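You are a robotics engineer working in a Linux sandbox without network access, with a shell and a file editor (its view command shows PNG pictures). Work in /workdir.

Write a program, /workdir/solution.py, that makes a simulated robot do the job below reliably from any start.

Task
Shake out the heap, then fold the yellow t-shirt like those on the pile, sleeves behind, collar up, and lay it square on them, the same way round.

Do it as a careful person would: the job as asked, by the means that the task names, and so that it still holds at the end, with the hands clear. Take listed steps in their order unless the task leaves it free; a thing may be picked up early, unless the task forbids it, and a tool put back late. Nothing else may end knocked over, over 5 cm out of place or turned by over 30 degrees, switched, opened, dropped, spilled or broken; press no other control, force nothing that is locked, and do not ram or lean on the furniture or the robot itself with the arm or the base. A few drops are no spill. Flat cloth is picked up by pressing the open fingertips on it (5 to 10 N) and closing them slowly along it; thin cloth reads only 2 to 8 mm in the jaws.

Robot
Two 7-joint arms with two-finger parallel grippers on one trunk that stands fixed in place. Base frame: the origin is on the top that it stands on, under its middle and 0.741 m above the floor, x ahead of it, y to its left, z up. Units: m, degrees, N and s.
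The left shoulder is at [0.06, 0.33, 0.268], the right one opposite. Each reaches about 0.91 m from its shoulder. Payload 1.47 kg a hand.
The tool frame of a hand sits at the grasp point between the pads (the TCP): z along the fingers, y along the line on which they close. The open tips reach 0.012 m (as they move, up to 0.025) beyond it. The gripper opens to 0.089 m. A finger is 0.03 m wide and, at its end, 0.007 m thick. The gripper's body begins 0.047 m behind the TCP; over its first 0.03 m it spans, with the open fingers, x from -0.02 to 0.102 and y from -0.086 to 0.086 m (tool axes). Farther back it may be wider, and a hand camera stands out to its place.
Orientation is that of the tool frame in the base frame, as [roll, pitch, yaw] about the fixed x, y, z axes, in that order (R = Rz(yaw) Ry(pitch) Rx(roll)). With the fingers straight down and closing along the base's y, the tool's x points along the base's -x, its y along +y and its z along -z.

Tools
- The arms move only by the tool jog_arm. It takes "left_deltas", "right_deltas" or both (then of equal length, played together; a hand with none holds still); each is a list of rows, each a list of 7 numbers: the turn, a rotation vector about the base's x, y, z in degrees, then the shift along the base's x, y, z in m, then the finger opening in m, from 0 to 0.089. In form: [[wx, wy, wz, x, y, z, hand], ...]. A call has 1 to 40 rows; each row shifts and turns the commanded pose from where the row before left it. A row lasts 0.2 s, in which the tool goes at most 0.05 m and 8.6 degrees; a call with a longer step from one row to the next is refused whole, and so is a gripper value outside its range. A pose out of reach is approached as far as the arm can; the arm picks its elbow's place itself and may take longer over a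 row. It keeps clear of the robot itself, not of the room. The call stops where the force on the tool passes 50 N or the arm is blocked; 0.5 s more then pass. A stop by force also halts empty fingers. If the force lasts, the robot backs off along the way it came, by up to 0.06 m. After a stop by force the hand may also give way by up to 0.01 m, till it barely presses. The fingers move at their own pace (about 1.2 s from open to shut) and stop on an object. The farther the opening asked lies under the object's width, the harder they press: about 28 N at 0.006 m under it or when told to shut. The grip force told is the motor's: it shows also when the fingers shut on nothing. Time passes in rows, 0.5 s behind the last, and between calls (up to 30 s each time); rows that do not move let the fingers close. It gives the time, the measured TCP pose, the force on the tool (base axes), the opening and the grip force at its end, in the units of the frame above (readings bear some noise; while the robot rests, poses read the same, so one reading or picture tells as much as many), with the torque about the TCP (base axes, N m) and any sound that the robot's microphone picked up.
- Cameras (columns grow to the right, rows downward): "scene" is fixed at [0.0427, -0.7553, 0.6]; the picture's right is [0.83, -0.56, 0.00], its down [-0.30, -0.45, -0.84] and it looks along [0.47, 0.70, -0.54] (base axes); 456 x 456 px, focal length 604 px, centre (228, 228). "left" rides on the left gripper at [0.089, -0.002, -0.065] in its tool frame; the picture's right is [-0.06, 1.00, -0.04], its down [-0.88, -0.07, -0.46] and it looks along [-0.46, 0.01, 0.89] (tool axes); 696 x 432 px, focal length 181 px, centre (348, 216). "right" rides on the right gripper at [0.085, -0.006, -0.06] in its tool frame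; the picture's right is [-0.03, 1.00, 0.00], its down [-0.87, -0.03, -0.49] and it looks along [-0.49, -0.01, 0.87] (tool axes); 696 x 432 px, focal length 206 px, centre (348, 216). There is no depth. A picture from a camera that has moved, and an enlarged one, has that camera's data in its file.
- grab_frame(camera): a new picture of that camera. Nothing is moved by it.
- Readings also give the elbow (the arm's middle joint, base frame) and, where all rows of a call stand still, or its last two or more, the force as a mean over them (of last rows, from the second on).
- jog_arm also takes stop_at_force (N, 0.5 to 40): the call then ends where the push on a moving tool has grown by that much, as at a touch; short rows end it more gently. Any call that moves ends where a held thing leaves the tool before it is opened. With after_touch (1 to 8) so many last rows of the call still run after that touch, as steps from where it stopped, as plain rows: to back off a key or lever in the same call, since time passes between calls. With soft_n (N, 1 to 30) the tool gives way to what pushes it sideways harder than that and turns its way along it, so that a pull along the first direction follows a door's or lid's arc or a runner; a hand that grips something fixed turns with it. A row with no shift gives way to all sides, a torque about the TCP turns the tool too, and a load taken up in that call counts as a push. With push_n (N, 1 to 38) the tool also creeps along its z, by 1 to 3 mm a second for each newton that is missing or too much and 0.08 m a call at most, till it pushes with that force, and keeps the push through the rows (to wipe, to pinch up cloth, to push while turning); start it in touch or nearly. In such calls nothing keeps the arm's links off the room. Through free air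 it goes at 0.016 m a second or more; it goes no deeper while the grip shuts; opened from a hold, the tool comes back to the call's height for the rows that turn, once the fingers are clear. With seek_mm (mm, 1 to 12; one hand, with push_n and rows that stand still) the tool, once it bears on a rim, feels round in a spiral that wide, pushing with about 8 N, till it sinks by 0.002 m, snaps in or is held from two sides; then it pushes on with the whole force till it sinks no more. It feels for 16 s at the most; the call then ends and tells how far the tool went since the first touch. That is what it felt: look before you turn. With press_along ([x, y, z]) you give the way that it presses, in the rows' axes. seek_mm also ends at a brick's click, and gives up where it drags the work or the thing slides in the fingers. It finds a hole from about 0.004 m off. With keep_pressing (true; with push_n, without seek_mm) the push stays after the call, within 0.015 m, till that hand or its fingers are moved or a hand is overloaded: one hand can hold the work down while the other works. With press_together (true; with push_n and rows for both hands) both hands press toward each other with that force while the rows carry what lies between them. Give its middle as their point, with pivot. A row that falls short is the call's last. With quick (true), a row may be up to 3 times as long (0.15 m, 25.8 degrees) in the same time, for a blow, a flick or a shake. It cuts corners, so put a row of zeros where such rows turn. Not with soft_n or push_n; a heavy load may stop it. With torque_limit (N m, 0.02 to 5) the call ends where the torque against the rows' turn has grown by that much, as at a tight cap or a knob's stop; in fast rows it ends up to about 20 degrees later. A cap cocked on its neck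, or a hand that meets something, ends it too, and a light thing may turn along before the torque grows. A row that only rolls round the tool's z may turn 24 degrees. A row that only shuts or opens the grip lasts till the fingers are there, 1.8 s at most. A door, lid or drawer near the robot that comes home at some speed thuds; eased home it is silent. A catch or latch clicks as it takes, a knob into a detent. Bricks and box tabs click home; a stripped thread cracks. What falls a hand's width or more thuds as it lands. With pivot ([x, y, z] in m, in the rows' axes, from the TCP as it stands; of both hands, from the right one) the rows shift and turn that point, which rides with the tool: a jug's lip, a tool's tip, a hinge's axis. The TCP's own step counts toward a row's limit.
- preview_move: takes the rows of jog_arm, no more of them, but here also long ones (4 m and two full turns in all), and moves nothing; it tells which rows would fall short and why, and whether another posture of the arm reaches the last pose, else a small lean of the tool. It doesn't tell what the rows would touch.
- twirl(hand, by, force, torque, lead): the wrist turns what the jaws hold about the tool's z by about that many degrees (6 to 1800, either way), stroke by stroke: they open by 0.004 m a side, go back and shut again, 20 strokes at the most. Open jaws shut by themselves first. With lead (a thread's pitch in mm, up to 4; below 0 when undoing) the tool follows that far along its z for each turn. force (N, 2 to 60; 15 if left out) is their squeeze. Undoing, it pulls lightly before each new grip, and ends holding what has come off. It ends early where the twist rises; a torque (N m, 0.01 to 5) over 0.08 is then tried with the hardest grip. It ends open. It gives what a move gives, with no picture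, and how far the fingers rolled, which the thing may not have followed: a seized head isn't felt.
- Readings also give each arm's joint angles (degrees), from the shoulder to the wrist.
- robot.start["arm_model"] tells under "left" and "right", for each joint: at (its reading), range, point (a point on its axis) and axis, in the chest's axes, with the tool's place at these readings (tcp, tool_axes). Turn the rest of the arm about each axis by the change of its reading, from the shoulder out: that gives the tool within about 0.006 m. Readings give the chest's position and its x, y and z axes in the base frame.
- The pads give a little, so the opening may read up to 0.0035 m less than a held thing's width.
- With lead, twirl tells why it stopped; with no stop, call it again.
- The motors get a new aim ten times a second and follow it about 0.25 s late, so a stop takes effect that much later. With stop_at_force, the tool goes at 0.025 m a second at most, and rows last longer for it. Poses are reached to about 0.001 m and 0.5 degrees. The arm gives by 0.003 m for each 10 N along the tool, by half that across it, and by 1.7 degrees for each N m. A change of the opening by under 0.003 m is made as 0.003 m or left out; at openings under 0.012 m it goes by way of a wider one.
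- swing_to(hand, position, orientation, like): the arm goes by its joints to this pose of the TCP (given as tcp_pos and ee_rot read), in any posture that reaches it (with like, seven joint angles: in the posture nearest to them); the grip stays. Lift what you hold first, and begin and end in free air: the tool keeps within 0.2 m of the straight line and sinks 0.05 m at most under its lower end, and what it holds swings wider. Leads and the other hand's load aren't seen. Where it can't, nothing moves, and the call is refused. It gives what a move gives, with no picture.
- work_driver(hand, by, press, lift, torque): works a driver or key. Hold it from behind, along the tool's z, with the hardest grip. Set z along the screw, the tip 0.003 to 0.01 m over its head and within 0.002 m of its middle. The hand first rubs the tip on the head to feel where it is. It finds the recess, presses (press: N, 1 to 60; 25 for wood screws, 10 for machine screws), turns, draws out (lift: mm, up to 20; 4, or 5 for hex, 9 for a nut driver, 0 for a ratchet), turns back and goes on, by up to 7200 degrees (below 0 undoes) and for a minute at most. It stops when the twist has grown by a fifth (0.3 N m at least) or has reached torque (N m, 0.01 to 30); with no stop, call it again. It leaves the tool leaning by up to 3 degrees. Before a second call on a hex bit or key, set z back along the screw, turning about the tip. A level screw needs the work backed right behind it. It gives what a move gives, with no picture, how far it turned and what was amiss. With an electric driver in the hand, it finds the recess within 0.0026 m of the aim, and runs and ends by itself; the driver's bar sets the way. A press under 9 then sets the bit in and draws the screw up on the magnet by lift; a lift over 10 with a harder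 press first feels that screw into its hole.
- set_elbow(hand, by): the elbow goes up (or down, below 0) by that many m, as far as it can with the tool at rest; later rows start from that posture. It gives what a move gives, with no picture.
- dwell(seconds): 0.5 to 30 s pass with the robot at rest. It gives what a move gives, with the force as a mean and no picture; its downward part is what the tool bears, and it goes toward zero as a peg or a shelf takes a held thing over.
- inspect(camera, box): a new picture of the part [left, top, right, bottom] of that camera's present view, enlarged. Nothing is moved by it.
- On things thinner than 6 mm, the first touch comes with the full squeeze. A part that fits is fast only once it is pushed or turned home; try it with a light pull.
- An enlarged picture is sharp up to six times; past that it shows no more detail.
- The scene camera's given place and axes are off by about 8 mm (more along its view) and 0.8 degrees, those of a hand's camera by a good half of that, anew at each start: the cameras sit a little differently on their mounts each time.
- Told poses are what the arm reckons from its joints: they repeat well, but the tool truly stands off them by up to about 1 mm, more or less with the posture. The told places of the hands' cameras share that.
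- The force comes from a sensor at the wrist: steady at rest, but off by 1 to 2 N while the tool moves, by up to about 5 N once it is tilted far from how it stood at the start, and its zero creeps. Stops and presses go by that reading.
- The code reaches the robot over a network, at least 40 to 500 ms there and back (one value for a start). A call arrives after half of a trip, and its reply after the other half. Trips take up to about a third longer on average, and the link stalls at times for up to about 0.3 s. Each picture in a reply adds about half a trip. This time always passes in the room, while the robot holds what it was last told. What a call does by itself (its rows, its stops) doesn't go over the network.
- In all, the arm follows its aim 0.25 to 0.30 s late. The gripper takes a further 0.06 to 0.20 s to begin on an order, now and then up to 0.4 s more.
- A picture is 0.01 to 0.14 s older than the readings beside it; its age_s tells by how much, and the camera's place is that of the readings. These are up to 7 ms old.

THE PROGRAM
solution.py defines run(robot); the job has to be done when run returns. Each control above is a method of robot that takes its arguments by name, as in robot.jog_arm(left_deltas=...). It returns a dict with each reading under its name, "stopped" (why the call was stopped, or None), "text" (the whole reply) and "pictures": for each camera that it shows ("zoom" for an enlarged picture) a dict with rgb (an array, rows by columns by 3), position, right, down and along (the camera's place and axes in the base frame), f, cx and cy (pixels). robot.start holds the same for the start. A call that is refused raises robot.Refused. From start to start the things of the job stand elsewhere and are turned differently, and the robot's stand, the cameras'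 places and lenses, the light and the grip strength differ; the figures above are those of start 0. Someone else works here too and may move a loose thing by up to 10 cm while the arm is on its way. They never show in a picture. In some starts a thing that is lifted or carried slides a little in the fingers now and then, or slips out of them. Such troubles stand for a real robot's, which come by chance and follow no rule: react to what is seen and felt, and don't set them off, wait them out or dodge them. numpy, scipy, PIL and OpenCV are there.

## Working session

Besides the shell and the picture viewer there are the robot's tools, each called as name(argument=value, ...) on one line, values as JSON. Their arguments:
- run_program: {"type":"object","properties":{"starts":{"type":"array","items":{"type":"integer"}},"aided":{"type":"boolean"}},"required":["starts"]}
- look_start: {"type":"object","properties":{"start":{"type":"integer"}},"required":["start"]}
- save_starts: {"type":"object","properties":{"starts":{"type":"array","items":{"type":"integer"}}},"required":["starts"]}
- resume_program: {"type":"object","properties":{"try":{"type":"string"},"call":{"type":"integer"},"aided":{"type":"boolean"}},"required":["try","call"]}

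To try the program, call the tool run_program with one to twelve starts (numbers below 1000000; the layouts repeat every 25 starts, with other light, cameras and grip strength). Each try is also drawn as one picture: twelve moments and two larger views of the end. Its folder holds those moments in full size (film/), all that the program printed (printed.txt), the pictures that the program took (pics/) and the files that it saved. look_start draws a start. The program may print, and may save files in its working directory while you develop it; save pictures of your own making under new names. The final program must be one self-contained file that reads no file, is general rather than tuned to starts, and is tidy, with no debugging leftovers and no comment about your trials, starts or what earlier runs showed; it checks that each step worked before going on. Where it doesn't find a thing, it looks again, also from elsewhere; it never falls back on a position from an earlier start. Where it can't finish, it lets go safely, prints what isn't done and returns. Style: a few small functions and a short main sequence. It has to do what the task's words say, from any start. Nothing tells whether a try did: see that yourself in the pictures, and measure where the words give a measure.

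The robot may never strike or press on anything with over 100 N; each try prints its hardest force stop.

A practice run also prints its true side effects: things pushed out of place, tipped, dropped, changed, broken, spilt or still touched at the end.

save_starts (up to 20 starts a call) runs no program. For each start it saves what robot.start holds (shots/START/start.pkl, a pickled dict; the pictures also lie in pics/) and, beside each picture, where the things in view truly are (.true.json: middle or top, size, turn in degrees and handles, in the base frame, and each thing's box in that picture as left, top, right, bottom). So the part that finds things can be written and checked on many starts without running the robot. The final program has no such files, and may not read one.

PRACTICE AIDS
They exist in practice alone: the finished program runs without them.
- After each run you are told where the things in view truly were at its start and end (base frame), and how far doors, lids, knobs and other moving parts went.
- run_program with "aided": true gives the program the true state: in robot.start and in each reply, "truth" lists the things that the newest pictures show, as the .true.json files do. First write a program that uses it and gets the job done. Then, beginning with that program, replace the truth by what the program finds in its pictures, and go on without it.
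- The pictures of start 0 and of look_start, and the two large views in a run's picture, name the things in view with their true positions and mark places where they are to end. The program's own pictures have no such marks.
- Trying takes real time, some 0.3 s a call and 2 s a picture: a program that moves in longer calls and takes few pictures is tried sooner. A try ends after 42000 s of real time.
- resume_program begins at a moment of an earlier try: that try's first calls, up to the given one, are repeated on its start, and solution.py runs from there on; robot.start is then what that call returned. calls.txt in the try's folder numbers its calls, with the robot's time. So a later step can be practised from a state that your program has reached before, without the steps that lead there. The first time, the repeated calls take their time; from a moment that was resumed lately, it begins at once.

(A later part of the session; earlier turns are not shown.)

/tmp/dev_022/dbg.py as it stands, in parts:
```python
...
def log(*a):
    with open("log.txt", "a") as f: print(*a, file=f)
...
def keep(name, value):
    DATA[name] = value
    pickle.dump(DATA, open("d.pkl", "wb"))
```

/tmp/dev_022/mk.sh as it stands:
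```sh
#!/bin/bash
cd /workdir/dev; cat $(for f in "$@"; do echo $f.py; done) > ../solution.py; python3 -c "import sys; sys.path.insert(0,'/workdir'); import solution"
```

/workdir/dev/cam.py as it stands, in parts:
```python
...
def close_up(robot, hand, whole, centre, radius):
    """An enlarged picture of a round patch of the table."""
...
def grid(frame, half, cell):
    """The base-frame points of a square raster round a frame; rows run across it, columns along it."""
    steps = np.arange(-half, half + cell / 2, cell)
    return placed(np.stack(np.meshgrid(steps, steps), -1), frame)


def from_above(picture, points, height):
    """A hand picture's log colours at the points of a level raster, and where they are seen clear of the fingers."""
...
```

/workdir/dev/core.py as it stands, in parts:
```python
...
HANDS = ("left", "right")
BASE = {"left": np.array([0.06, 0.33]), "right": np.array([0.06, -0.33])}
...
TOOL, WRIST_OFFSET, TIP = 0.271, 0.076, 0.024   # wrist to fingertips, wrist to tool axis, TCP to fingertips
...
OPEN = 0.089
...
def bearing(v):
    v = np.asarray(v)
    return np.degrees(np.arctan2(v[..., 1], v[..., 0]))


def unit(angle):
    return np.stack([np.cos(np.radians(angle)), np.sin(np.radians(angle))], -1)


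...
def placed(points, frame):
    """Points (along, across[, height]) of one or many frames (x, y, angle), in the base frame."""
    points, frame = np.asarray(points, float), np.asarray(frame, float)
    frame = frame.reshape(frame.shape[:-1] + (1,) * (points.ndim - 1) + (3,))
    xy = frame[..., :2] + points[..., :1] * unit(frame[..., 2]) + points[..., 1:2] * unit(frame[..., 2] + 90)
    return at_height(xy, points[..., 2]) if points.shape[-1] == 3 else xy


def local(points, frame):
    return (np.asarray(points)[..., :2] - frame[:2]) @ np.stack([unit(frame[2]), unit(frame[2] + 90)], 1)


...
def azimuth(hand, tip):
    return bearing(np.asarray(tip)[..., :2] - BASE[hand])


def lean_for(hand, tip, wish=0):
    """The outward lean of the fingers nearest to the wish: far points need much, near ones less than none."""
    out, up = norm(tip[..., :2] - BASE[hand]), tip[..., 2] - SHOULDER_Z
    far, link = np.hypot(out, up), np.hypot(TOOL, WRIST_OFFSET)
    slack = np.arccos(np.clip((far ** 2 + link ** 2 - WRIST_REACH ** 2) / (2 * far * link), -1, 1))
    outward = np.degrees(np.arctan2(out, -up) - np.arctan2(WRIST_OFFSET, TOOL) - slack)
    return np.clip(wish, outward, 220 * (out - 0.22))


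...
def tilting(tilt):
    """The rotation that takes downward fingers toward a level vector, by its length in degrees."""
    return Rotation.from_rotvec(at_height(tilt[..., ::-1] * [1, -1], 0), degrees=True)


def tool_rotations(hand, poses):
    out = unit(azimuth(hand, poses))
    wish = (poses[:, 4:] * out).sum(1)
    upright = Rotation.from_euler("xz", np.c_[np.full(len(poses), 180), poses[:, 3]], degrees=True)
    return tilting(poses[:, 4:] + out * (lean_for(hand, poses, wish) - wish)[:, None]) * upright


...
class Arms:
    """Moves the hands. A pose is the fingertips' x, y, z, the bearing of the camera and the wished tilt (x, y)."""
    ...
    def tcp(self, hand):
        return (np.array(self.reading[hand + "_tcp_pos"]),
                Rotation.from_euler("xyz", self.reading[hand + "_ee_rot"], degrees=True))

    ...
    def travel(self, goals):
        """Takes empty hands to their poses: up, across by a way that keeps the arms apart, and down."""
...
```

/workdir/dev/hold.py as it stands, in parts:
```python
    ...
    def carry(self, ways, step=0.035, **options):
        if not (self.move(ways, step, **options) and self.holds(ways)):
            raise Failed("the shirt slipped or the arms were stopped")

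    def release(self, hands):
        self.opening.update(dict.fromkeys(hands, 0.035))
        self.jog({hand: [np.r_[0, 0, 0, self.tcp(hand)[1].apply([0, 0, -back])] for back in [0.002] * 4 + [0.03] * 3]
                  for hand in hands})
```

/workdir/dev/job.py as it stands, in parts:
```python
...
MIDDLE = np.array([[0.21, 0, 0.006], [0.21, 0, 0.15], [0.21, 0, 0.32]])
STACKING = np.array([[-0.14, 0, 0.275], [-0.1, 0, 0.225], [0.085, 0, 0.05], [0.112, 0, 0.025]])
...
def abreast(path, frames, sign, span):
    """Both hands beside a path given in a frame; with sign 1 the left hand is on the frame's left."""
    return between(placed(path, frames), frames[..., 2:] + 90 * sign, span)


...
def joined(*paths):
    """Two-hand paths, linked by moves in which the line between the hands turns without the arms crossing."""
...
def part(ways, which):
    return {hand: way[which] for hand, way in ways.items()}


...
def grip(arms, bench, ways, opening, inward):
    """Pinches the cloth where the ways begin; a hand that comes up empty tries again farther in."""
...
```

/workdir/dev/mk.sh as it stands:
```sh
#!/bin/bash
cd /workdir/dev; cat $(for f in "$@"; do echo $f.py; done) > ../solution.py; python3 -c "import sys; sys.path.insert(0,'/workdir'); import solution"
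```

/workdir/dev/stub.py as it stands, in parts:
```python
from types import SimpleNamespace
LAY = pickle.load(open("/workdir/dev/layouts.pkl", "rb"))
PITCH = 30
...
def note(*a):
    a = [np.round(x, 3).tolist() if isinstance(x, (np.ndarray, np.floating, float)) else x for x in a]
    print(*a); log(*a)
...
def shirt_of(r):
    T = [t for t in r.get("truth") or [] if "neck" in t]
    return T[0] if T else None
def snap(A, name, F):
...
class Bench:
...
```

View /tmp/a.png

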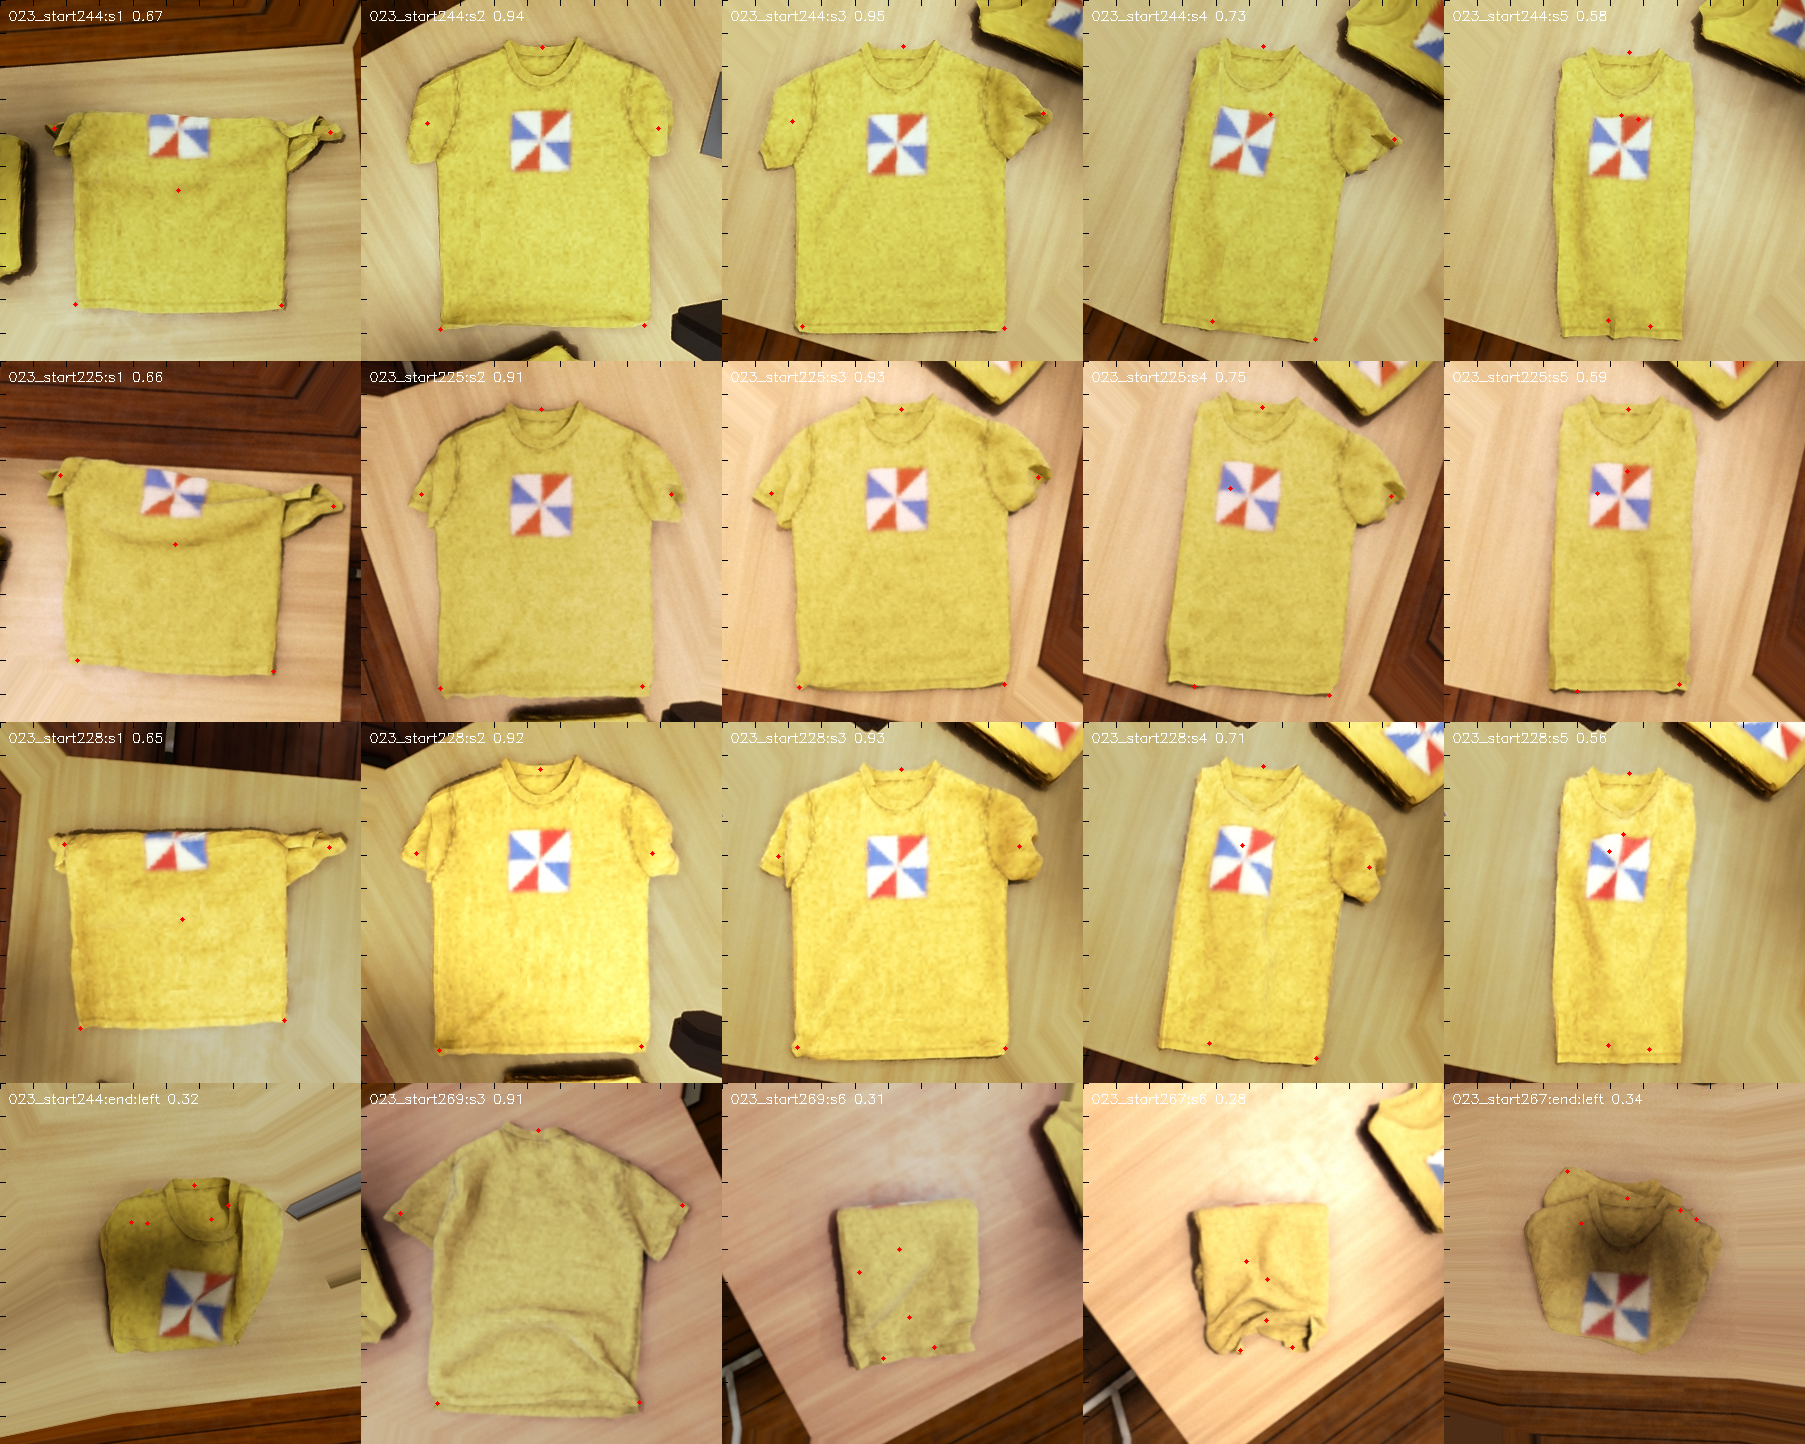

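```bash
cd /workdir
for r in 244 225 228; do grep -n "push_n" runs/023_start$r/log.txt | grep -E "^[0-9]+:jog [57]" | sed -E 's/.*(t=[0-9.]+).*\], (0\.[0-9]+), .*\], (0\.[0-9]+), .*/\1 \2 \3/' | tr '\n' ';'; echo; done; tail -42 runs/023_start244/calls.txt | tr '\n' ';'; python3 - <<'E'
import pickle,cv2,numpy as np,glob
D=pickle.load(open('/workdir/runs/023_start244/d.pkl','rb'))
P=D['over'][0]
a=np.hstack([P['left','full']['rgb'],P['right','full']['rgb'],cv2.resize(P['scene']['rgb'],(432,432))])[...,::-1]
F=sorted(glob.glob('/workdir/runs/023_start244/pics/*scene*.png'))
print(F)
b=np.hstack([D['end'][0]['left']['rgb'][...,::-1],D['end'][0]['right']['rgb'][...,::-1],cv2.resize(cv2.imread(F[-2]),(432,432))])
cv2.imwrite('/tmp/a.png',np.vstack([a,b]))
E
```

```text
t=19.2 0.0044 0.0044;t=59.7 0.0024 0.0036;t=95.8 0.0056 0.0027;t=129.2 0.0036 0.0036;t=150.1 0.0044 0.0027;t=175.0 0.0 0.004;t=189.5 0.0036 0.0036;
t=19.9 0.0048 0.0044;t=59.5 0.006 0.0024;t=98.4 0.004 0.0044;t=130.4 0.0032 0.0036;t=148.8 0.0036 0.0036;t=172.9 0.0044 0.0036;
t=17.3 0.0077 0.0048;t=56.9 0.0026 0.0029;t=93.7 0.0045 0.0035;t=125.8 0.0045 0.0032;t=148.6 0.0035 0.0048;t=169.4 0.0029 0.0035;
89 147.1 s jog_arm;90 148.4 s jog_arm;91 150.1 s jog_arm;92 152.8 s jog_arm;93 153.0 s grab_frame;94 156.6 s jog_arm;95 158.7 s jog_arm;96 161.4 s jog_arm;97 161.6 s grab_frame;98 161.8 s inspect;99 162.1 s inspect;100 162.4 s grab_frame;101 162.7 s inspect;102 163.0 s inspect;103 165.8 s jog_arm;104 167.8 s swing_to;105 170.4 s jog_arm;106 171.8 s jog_arm;107 173.3 s jog_arm;108 175.0 s jog_arm;109 177.9 s jog_arm;110 181.0 s jog_arm;111 181.9 s swing_to;112 184.7 s jog_arm;113 186.0 s jog_arm;114 187.5 s jog_arm;115 189.5 s jog_arm;116 195.6 s jog_arm;117 196.9 s jog_arm;118 197.1 s grab_frame;119 197.4 s inspect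;120 197.7 s grab_frame;121 197.9 s inspect;122 198.2 s grab_frame;123 201.8 s jog_arm;124 203.8 s jog_arm;125 207.2 s jog_arm;126 209.7 s swing_to;127 209.8 s grab_frame;128 210.1 s inspect;129 210.4 s grab_frame;130 210.7 s inspect;['/workdir/runs/023_start244/pics/000_scene.png', '/workdir/runs/023_start244/pics/098_scene.png', '/workdir/runs/023_start244/pics/115_scene.png', '/workdir/runs/023_start244/pics/148_scene.png']
```

View /tmp/a.png

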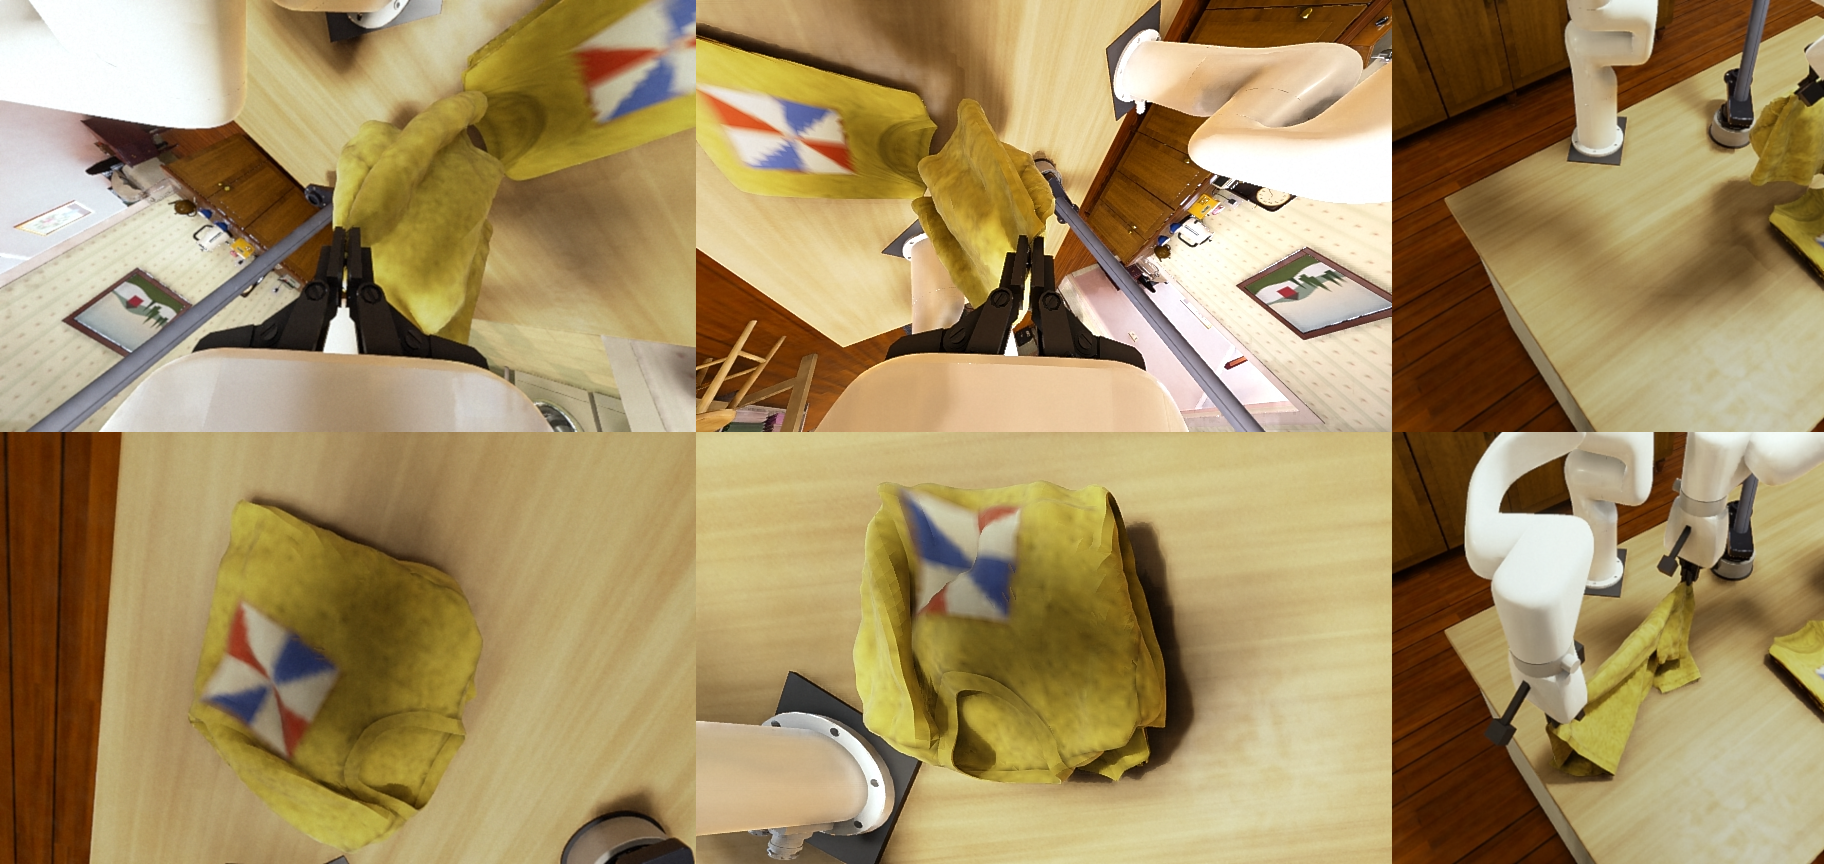

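```bash
cd /workdir && python3 - <<'E'
import pickle
for f in ['core','cam']: exec(open(f'/workdir/dev/{f}.py').read())
np.set_printoptions(suppress=True,precision=3)
ims=[]
for r,F in ((244,[0.616,-0.269,149.445]),(225,[0.58,-0.284,140.672]),(228,[0.586,-0.225,148.895])):
    D=pickle.load(open(f'runs/023_start{r}/d.pkl','rb')); F=np.array(F)
    for s in ('s3','s5'):
        P,T=D[s]
        print(r,s,local(np.array(T['corners']+[T['neck']]),F).round(3).tolist())
        G=grid(np.r_[placed([0.22,0],F),F[2]-90],0.25,0.001)[::-1]
        c,seen=from_above(P['right','tight'],G,D['info'][0]+0.006)
        im=np.clip(np.exp(c)-12,0,255).astype(np.uint8)[...,::-1].copy()
        for a in (0,0.1,0.2,0.3,0.4):
            for b in (-0.16,-0.09,0,0.09,0.16): cv2.circle(im,(int(250-b*1000),int(470-a*1000)),2,(255,0,0),-1)
        ims.append(im)
cv2.imwrite('/tmp/a.png',np.vstack([np.hstack(ims[::2]),np.hstack(ims[1::2])]))
E
```

```text
244 s3 [[0.366, 0.188], [0.006, 0.152], [0.007, -0.152], [0.335, -0.224], [0.43, -0.0]]
244 s5 [[0.417, 0.088], [0.001, 0.082], [0.001, -0.098], [0.417, -0.098], [0.429, -0.007]]
225 s3 [[0.376, 0.155], [0.007, 0.153], [0.011, -0.154], [0.368, -0.182], [0.424, -0.0]]
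225 s5 [[0.416, 0.085], [-0.002, 0.1], [0.006, -0.105], [0.411, -0.096], [0.426, -0.004]]
228 s3 [[0.382, 0.159], [0.004, 0.152], [0.009, -0.156], [0.377, -0.178], [0.428, -0.0]]
228 s5 [[0.412, 0.087], [-0.001, 0.082], [0.006, -0.097], [0.411, -0.099], [0.43, -0.006]]
```

View /tmp/a.png

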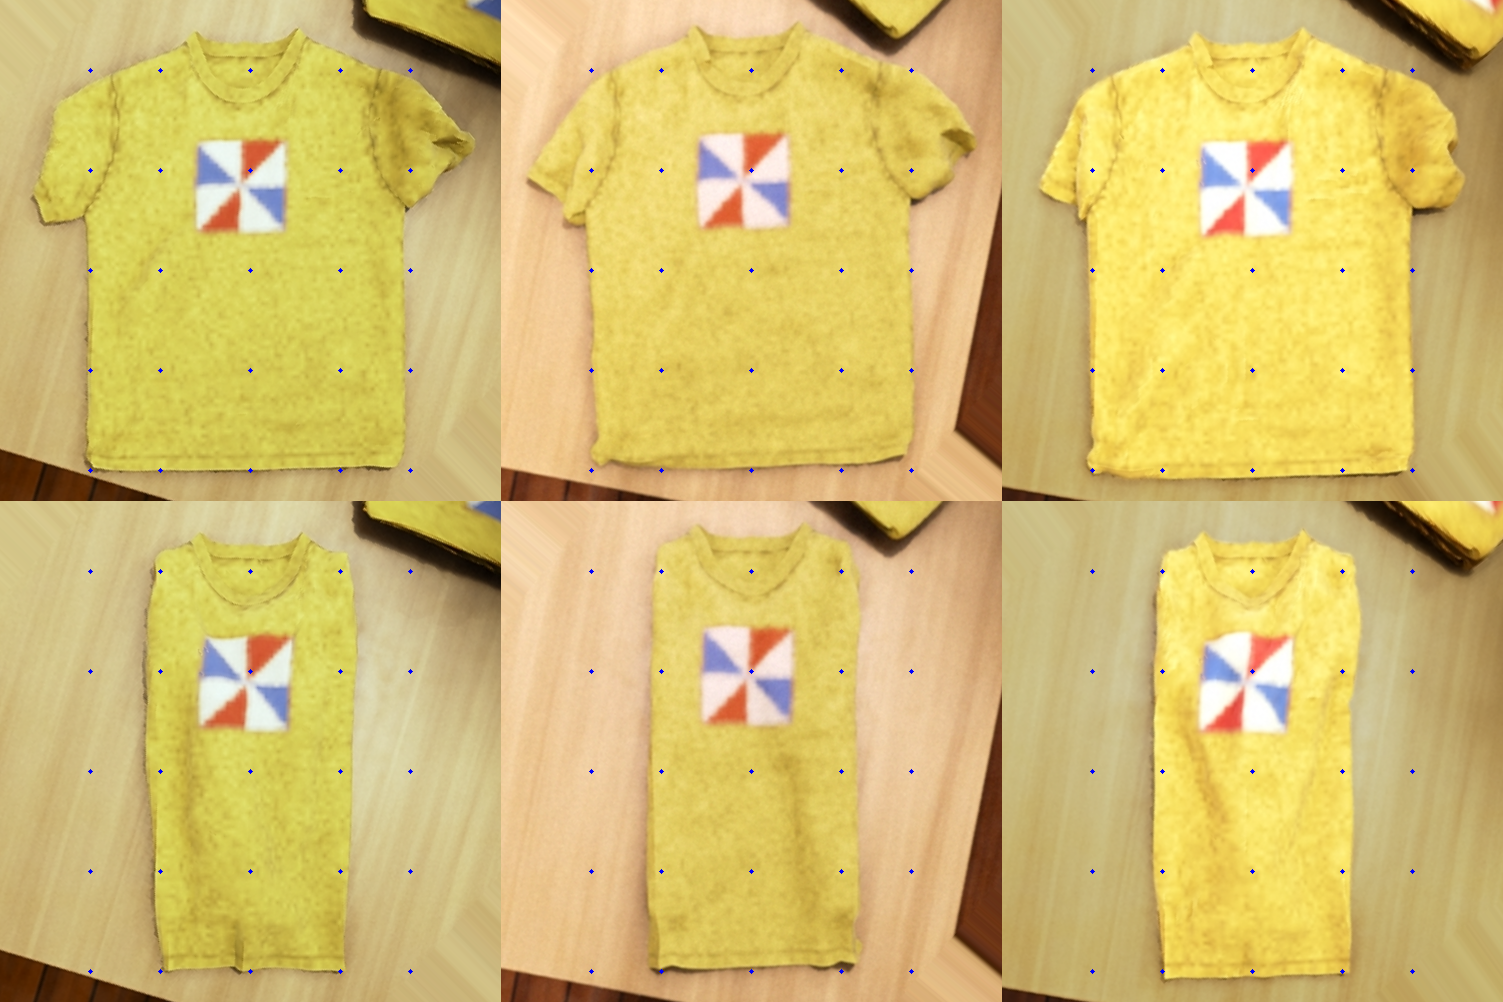

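```bash
cd /workdir && cat > dev/x4.py <<'E'

def final(A, B):
    A.opening.update(dict.fromkeys(HANDS, OPEN))
    A.travel({"left": np.r_[0.3, 0.45, 0.4, -30, 15 * unit(-80)], "right": np.r_[0.33, -0.1, 0.35, 80, 25 * unit(80)]})
    P = {}
    for h in HANDS:
        r = A.robot.grab_frame(camera=h)
        P[h] = close_up(A.robot, h, r["pictures"][h], B.pile[:2], 0.19)
        cv2.imwrite("v_end%s.png" % h, P[h]["rgb"][..., ::-1])
    T = shirt_of(r)
    keep("end", (P, T))
    if T: note("end", local(np.array(T["own_corners"] + [T["neck"]]), B.pile), local(np.array(T["corners"]), B.pile), T["top_z"], T["lies_open"])

def run(robot):
    arms = Arms(robot)
    bench = Bench(None); bench.z = -0.004; bench.pile_z = 0.029
    strip = np.array([0.616, -0.269, 149.445]); strip[:2] = placed([0, -0.004], strip)
    span, length = 0.176, 0.396
    pile = bench.pile + [0, 0, 180]
    def poses(paths):
        line = bearing(paths["left"] - paths["right"])
        tilt = np.minimum(lean_for("left", paths["left"]), 0)[:, None] * unit(azimuth("left", paths["left"]))
        return {hand: np.c_[paths[hand], line + 180 + turn, tilt] for hand, turn in zip(HANDS, (-20, 20))}
    lifting = abreast(np.array([[length, 0, 0.006], [0.75 * length, 0, 0.2], [0.4 * length, 0, length + 0.08]]) + [0, 0, bench.z], strip, -1, span)
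    folding = abreast(np.array([[-0.085, 0, length + 0.033], [-0.025, 0, length - 0.022], [0.155, 0, 0.19], [0.02, 0, 0.135], [-0.055, 0, 0.045], [-0.073, 0, 0.018]]) + [0, 0, bench.pile_z], pile, 1, span)
    ways = poses(joined(lifting, folding))
    grip(arms, bench, ways, 0.03, placed([0.3, 0], strip))
    note([arms.reading[h + "_width"] for h in HANDS])
    arms.carry(part(ways, np.s_[1:3]))
    snap(arms, "hang", strip)
    arms.carry(part(ways, np.s_[3:8]))
    snap(arms, "over", bench.pile)
    arms.carry(part(ways, np.s_[8:10]), 0.03)
    snap(arms, "half", bench.pile)
    arms.carry(part(ways, np.s_[10:]), 0.03)
    arms.release(HANDS)
    final(arms, bench)
E
cat > dev/e.py <<'E'
# e.py run... : hang/half/end montage
import pickle,cv2,numpy as np,sys
rows=[]
for r in sys.argv[1:]:
    D=pickle.load(open(f'/workdir/runs/{r}/d.pkl','rb')); ims=[]
    for n,k in (('hang','scene'),('half',('right','full')),('end','left'),('end','right')):
        im=D[n][0][k]['rgb'][...,::-1] if n in D else np.zeros((432,696,3),np.uint8)
        ims.append(cv2.resize(im,(320 if k=='scene' else 515,320),interpolation=cv2.INTER_AREA))
    rows.append(np.hstack(ims)); cv2.putText(rows[-1],r,(5,15),0,0.5,(255,255,255))
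cv2.imwrite('/tmp/a.png',np.vstack(rows))
E
dev/mk.sh core hold cam table dbg stub job x4
```

```text
(no output)
```

resume_program(try="023_start244", call=102, aided=true)

```text
start 244: the program ran to its end; ended at 210 s after 37 calls; force stops 0; side effects: none; picture: runs/024_start244/film.png
truly, at the start (base frame, m): yellow t-shirt middle [0.529, -0.239, 0.028], its own corners (two of the hem, then the upper outer ends) [[0.495, -0.167, -0.003], [0.53, -0.231, -0.003], [0.455, -0.321, -0.003], [0.58, -0.16, -0.003]], the middle of its top edge [0.539, -0.325, 0.001], 21% lying open; folded t-shirt middle [0.305, 0.181, 0.027], turned 126.0 degrees; folded t-shirt middle [0.297, 0.194, 0.006], turned 123.0 degrees
truly, at the end (base frame, m): yellow t-shirt middle [0.321, 0.195, 0.037], its own corners (two of the hem, then the upper outer ends) [[0.318, 0.086, -0.002], [0.237, 0.25, 0.021], [0.288, 0.283, 0.045], [0.406, 0.136, 0.024]], the middle of its top edge [0.216, 0.12, 0.039], 40% lying open
[0.004, 0.004]
hang [[-0.028, 0.137], [-0.05, -0.123], [0.031, -0.003]] [0.085, 0.087]
over [[-0.014, 0.128], [-0.05, -0.121], [0.032, -0.004]] [0.068, 0.075]
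half [[0.198, 0.093], [0.17, -0.096], [0.033, -0.004]] [-0.003, 0.021]
end [[0.045, 0.084], [0.014, -0.096], [-0.046, -0.093], [-0.055, 0.096], [0.108, -0.003]] [[0.065, 0.107], [-0.096, 0.134], [-0.109, -0.154], [0.122, -0.058]] 0.063 0.4
```

```bash
cd /workdir; python3 dev/e.py 024_start244
```

```text
(no output)
```

View /tmp/a.png

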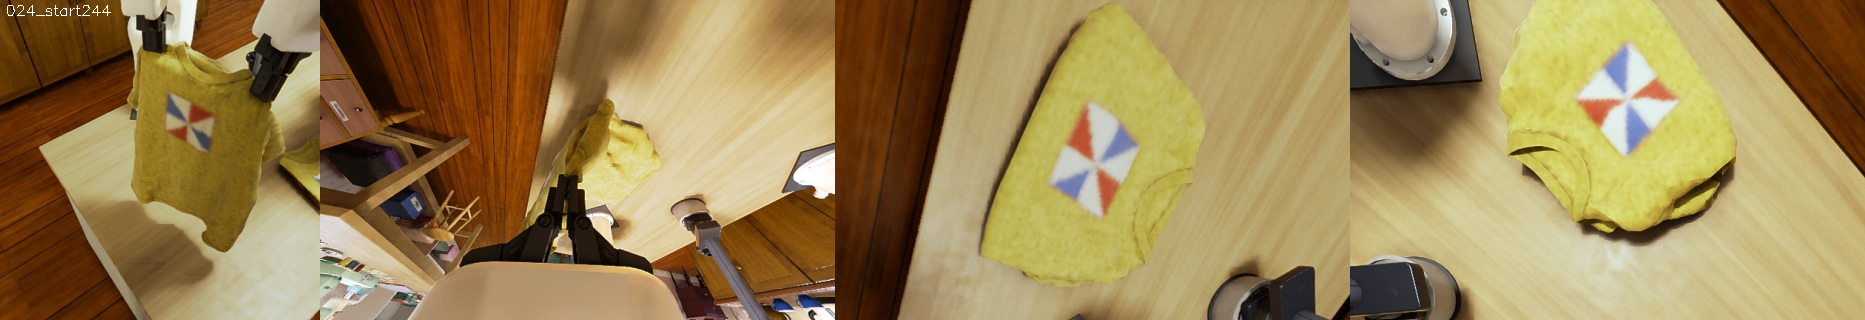

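```bash
cd /workdir && python3 - <<'E'
s=open('dev/x4.py').read()
s=s[:s.index("def run")]+'''def run(robot):
    arms = Arms(robot)
    bench = Bench(None); bench.z = -0.004; bench.pile_z = 0.029
    strip = np.array([0.616, -0.269, 149.445]); strip[:2] = placed([0, -0.001], strip)
    span = 0.146
    pile = bench.pile + [0, 0, 180]
    def poses(paths):
        line = bearing(paths["left"] - paths["right"])
        tilt = np.minimum(lean_for("left", paths["left"]), 0)[:, None] * unit(azimuth("left", paths["left"]))
        return {hand: np.c_[paths[hand], line + 180, tilt + v * unit(line)] for hand, v in zip(HANDS, (-7, 7))}
    ways = poses(joined(abreast(MIDDLE + [0, 0, bench.z], strip, -1, span), abreast(STACKING + [0, 0, bench.pile_z], pile, 1, span)))
    grip(arms, bench, ways, 0.07, placed([0.21, 0], strip))
    note([arms.reading[h + "_width"] for h in HANDS])
    arms.carry(part(ways, np.s_[1:3]))
    snap(arms, "hang", strip)
    arms.carry(part(ways, np.s_[3:8]))
    snap(arms, "half", bench.pile)
    arms.carry(part(ways, np.s_[8:]), 0.03)
    arms.release(HANDS)
    final(arms, bench)
'''
open('dev/x4.py','w').write(s)
E
dev/mk.sh core hold cam table dbg stub job x4
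```

```text
(no output)
```

resume_program(try="023_start244", call=102, aided=true)

```text
start 244: the program ran to its end; ended at 207 s after 31 calls; force stops 0; side effects: none; picture: runs/025_start244/film.png
truly, at the start (base frame, m): yellow t-shirt middle [0.529, -0.239, 0.028], its own corners (two of the hem, then the upper outer ends) [[0.495, -0.167, -0.003], [0.53, -0.231, -0.003], [0.455, -0.321, -0.003], [0.58, -0.16, -0.003]], the middle of its top edge [0.539, -0.325, 0.001], 21% lying open; folded t-shirt middle [0.305, 0.181, 0.027], turned 126.0 degrees; folded t-shirt middle [0.297, 0.194, 0.006], turned 123.0 degrees
truly, at the end (base frame, m): yellow t-shirt middle [0.341, 0.203, 0.052], its own corners (two of the hem, then the upper outer ends) [[0.333, 0.136, 0.039], [0.254, 0.217, 0.048], [0.268, 0.215, 0.053], [0.313, 0.154, 0.04]], the middle of its top edge [0.238, 0.123, 0.039], 33% lying open
[0.0048, 0.0044]
hang [[-0.051, 0.042], [-0.011, -0.035], [0.035, 0.009]] [0.149, 0.148]
half [[-0.051, 0.052], [-0.02, -0.058], [0.036, 0.007]] [0.139, 0.135]
end [[0.004, 0.053], [0.02, -0.059], [0.01, -0.049], [0.009, 0.027], [0.088, 0.008]] [[0.059, 0.113], [-0.132, 0.099], [-0.128, -0.106], [0.068, -0.097]] 0.079 0.33
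```

```bash
cd /workdir; python3 dev/e.py 025_start244
```

```text
(no output)
```

View /tmp/a.png

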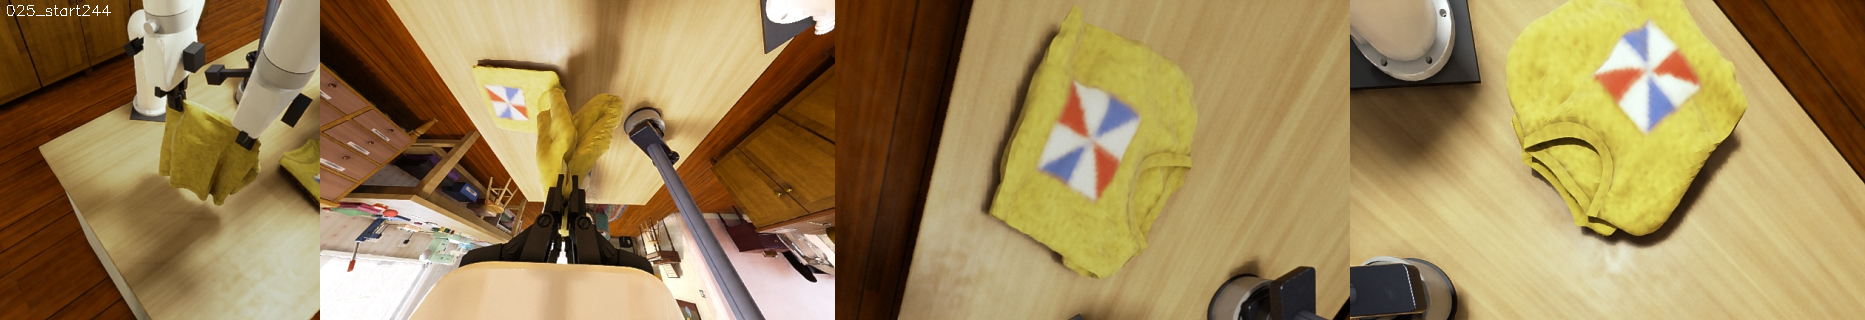

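```bash
cd /workdir && cat > dev/e.py <<'E'
# e.py run... : hang + ortho end views with the pile's outline
import pickle,sys
for f in ['core','cam']: exec(open(f'/workdir/dev/{f}.py').read())
L=pickle.load(open('/workdir/dev/layouts.pkl','rb'))
rows=[]
for r in sys.argv[1:]:
    D=pickle.load(open(f'/workdir/runs/{r}/d.pkl','rb')); l=L[int(r.split('start')[1])%25]; ims=[]
    ims.append(cv2.resize(D['hang'][0]['scene']['rgb'][...,::-1],(401,401)) if 'hang' in D else np.zeros((401,401,3),np.uint8))
    if 'end' not in D: continue
    for h in HANDS:
        c,_=from_above(D['end'][0][h],grid(np.array(l['pile'])-[0,0,90],0.16,0.0008)[::-1],l['z']+0.055)
        im=np.clip(np.exp(c)-12,0,255).astype(np.uint8)[...,::-1].copy()
        cv2.rectangle(im,(200-118,200-143),(200+118,200+143),(255,0,0),1); ims.append(im)
    ims.append(cv2.resize(D['end'][0]['right']['rgb'][...,::-1],(646,401)))
    rows.append(np.hstack(ims)); cv2.putText(rows[-1],r,(5,15),0,0.5,(255,255,255))
cv2.imwrite('/tmp/a.png',np.vstack(rows))
E
python3 dev/e.py 025_start244; ls runs/025_start244/film; python3 -c "
import cv2,numpy as np
a=cv2.imread('/tmp/a.png'); f=cv2.imread('/workdir/runs/025_start244/film.png'); print(f.shape)
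f=f[int(f.shape[0]*0.6):]; f=cv2.resize(f,(a.shape[1],int(f.shape[0]*a.shape[1]/f.shape[1]))); cv2.imwrite('/tmp/a.png',np.vstack([a,f]))"
```

```text
00_163s.png
01_172s.png
02_172s.png
03_183s.png
04_183s.png
05_186s.png
06_186s.png
07_192s.png
08_192s.png
09_206s.png
10_206s.png
11_207s.png
(1000, 1280, 3)
```

View /tmp/a.png

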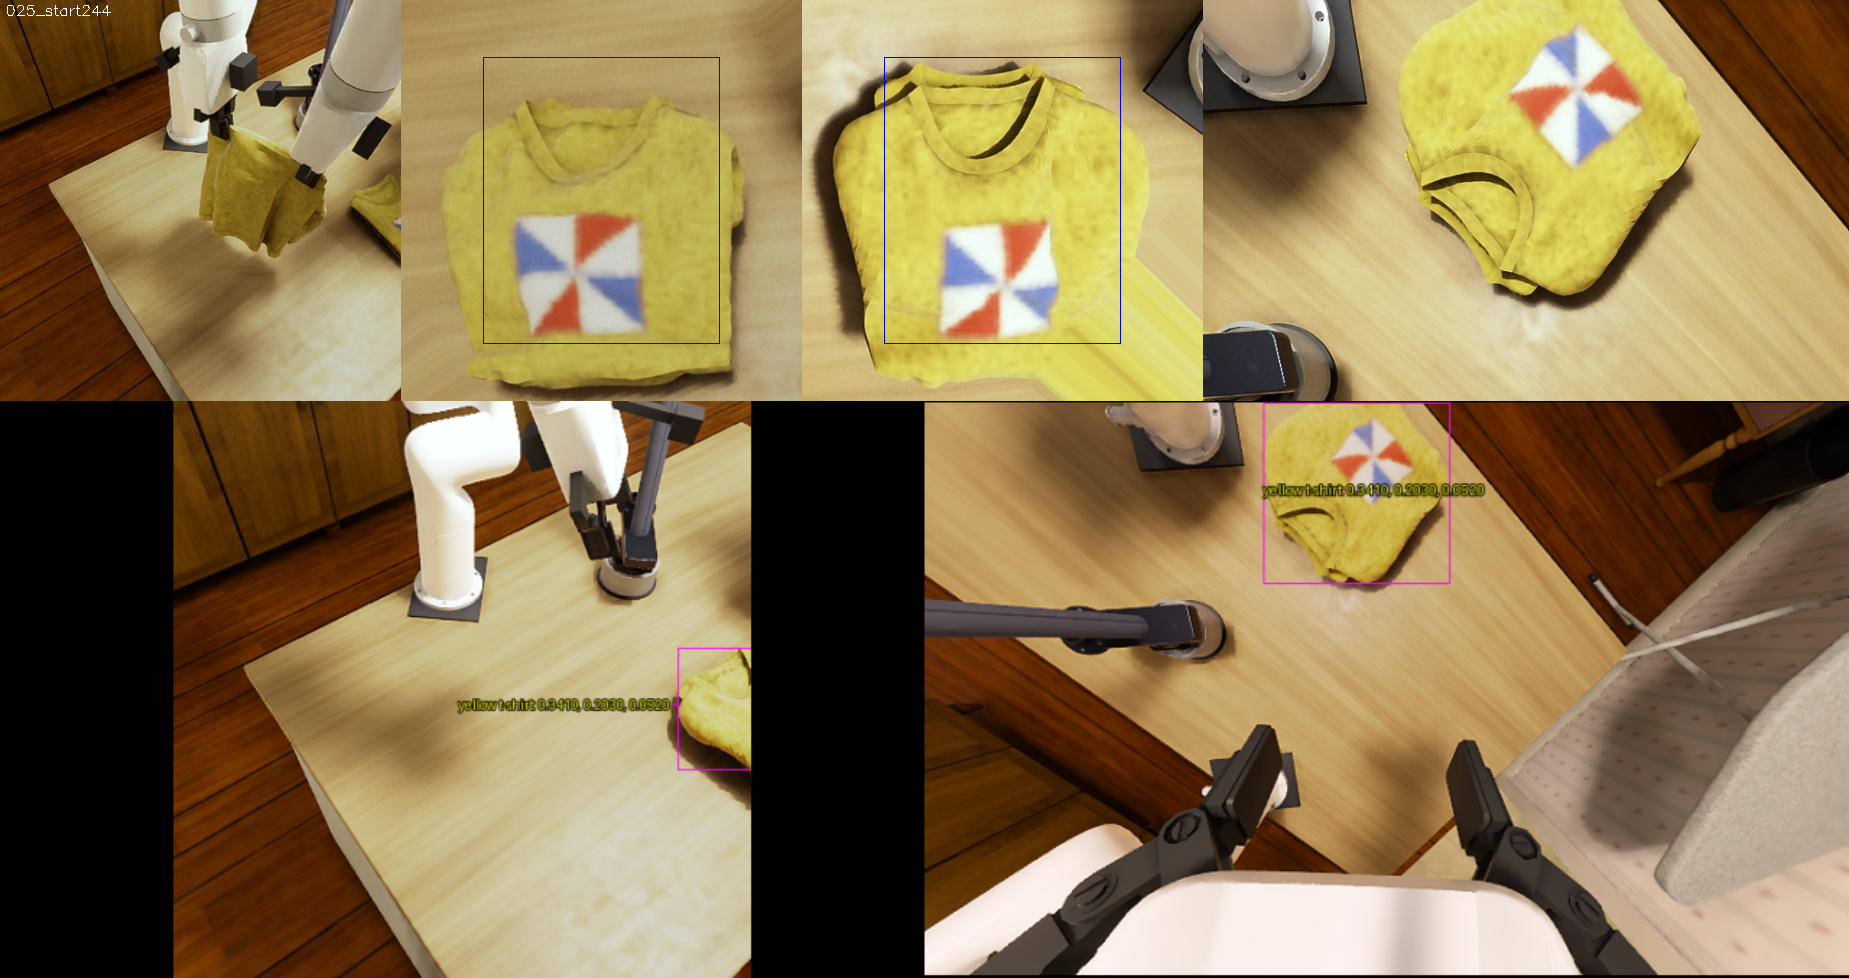

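```bash
cd /workdir && python3 - <<'E'
def sub(path, a, b, n=1):
    s=open(path).read(); assert s.count(a)>=1, (path,a); open(path,'w').write(s.replace(a,b) if n==0 else s.replace(a,b,n))
c='dev/core.py'
sub(c,"def lean_for(hand, tip, wish=0):","def lean_for(hand, tip, wish=0, sideways=0):")
sub(c,"return np.clip(wish, outward, 220 * (out - 0.22))","return np.clip(wish, outward, 220 * out - np.sqrt(np.maximum(48 ** 2 - sideways ** 2, 0)))")
sub(c,"    wish = (poses[:, 4:] * out).sum(1)\n","    wish, sideways = (poses[:, 4:] * out).sum(1), (poses[:, 4:] * out[:, ::-1]) @ [-1, 1]\n")
sub(c,"lean_for(hand, poses, wish)","lean_for(hand, poses, wish, sideways)")
E
cat > dev/x5.py <<'E'

def run(robot):
    A = Arms(robot); B = Bench(None); pile = B.pile + [0, 0, 180]
    A.opening.update(dict.fromkeys(HANDS, 0.004))
    line = pile[2] + 90
    P = abreast([[0.06, -0.06, 0.33]], pile, 1, 0.2)
    A.travel({h: np.r_[P[h][0], line + 180, v * unit(line)] for h, v in zip(HANDS, (0, 15))})
    print([A.reading[h + "_joint angles"] for h in HANDS], local(BASE["left"], pile).round(3))
    S = np.array([[-0.135, 0, 0.235], [-0.105, 0, 0.19], [-0.02, 0, 0.115], [0.06, 0, 0.05], [0.088, 0, 0.03]]) + [0, 0, 0.03]
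    P = abreast(S, pile, 1, 0.136)
    for h, vs in (("left", (-10, 0, 10, 20)), ("right", (10, 22, 35))):
        for v in vs:
            out = []
            for pitch in (0, 20, 35, 50):
                pos, rot = A.tcp(h); rows = []
                R = tilting(v * unit(line) - pitch * unit(pile[2])) * Rotation.from_euler("xz", [180, line + 180], degrees=True)
                for tip in P[h]:
                    p = tip - TIP * R.apply([0, 0, 1])
                    rows.append([*map(float, (R * rot.inv()).as_rotvec(degrees=True)), *map(float, p - pos), 0.004]); pos, rot = p, R
                t = robot.preview_move(**{h + "_deltas": rows})["text"]
                log(h, v, pitch, t)
                import re
                m = re.findall(r"[Rr]ow (\d+)[^\n]*?by ([0-9.]+) m", t)
                out.append("ok" if not m else ",".join("%s:%d" % (a, 1000 * float(b)) for a, b in m))
            print(h[0], v, " | ".join(out))
E
dev/mk.sh core hold cam table dbg stub job x5
```

```text
(no output)
```

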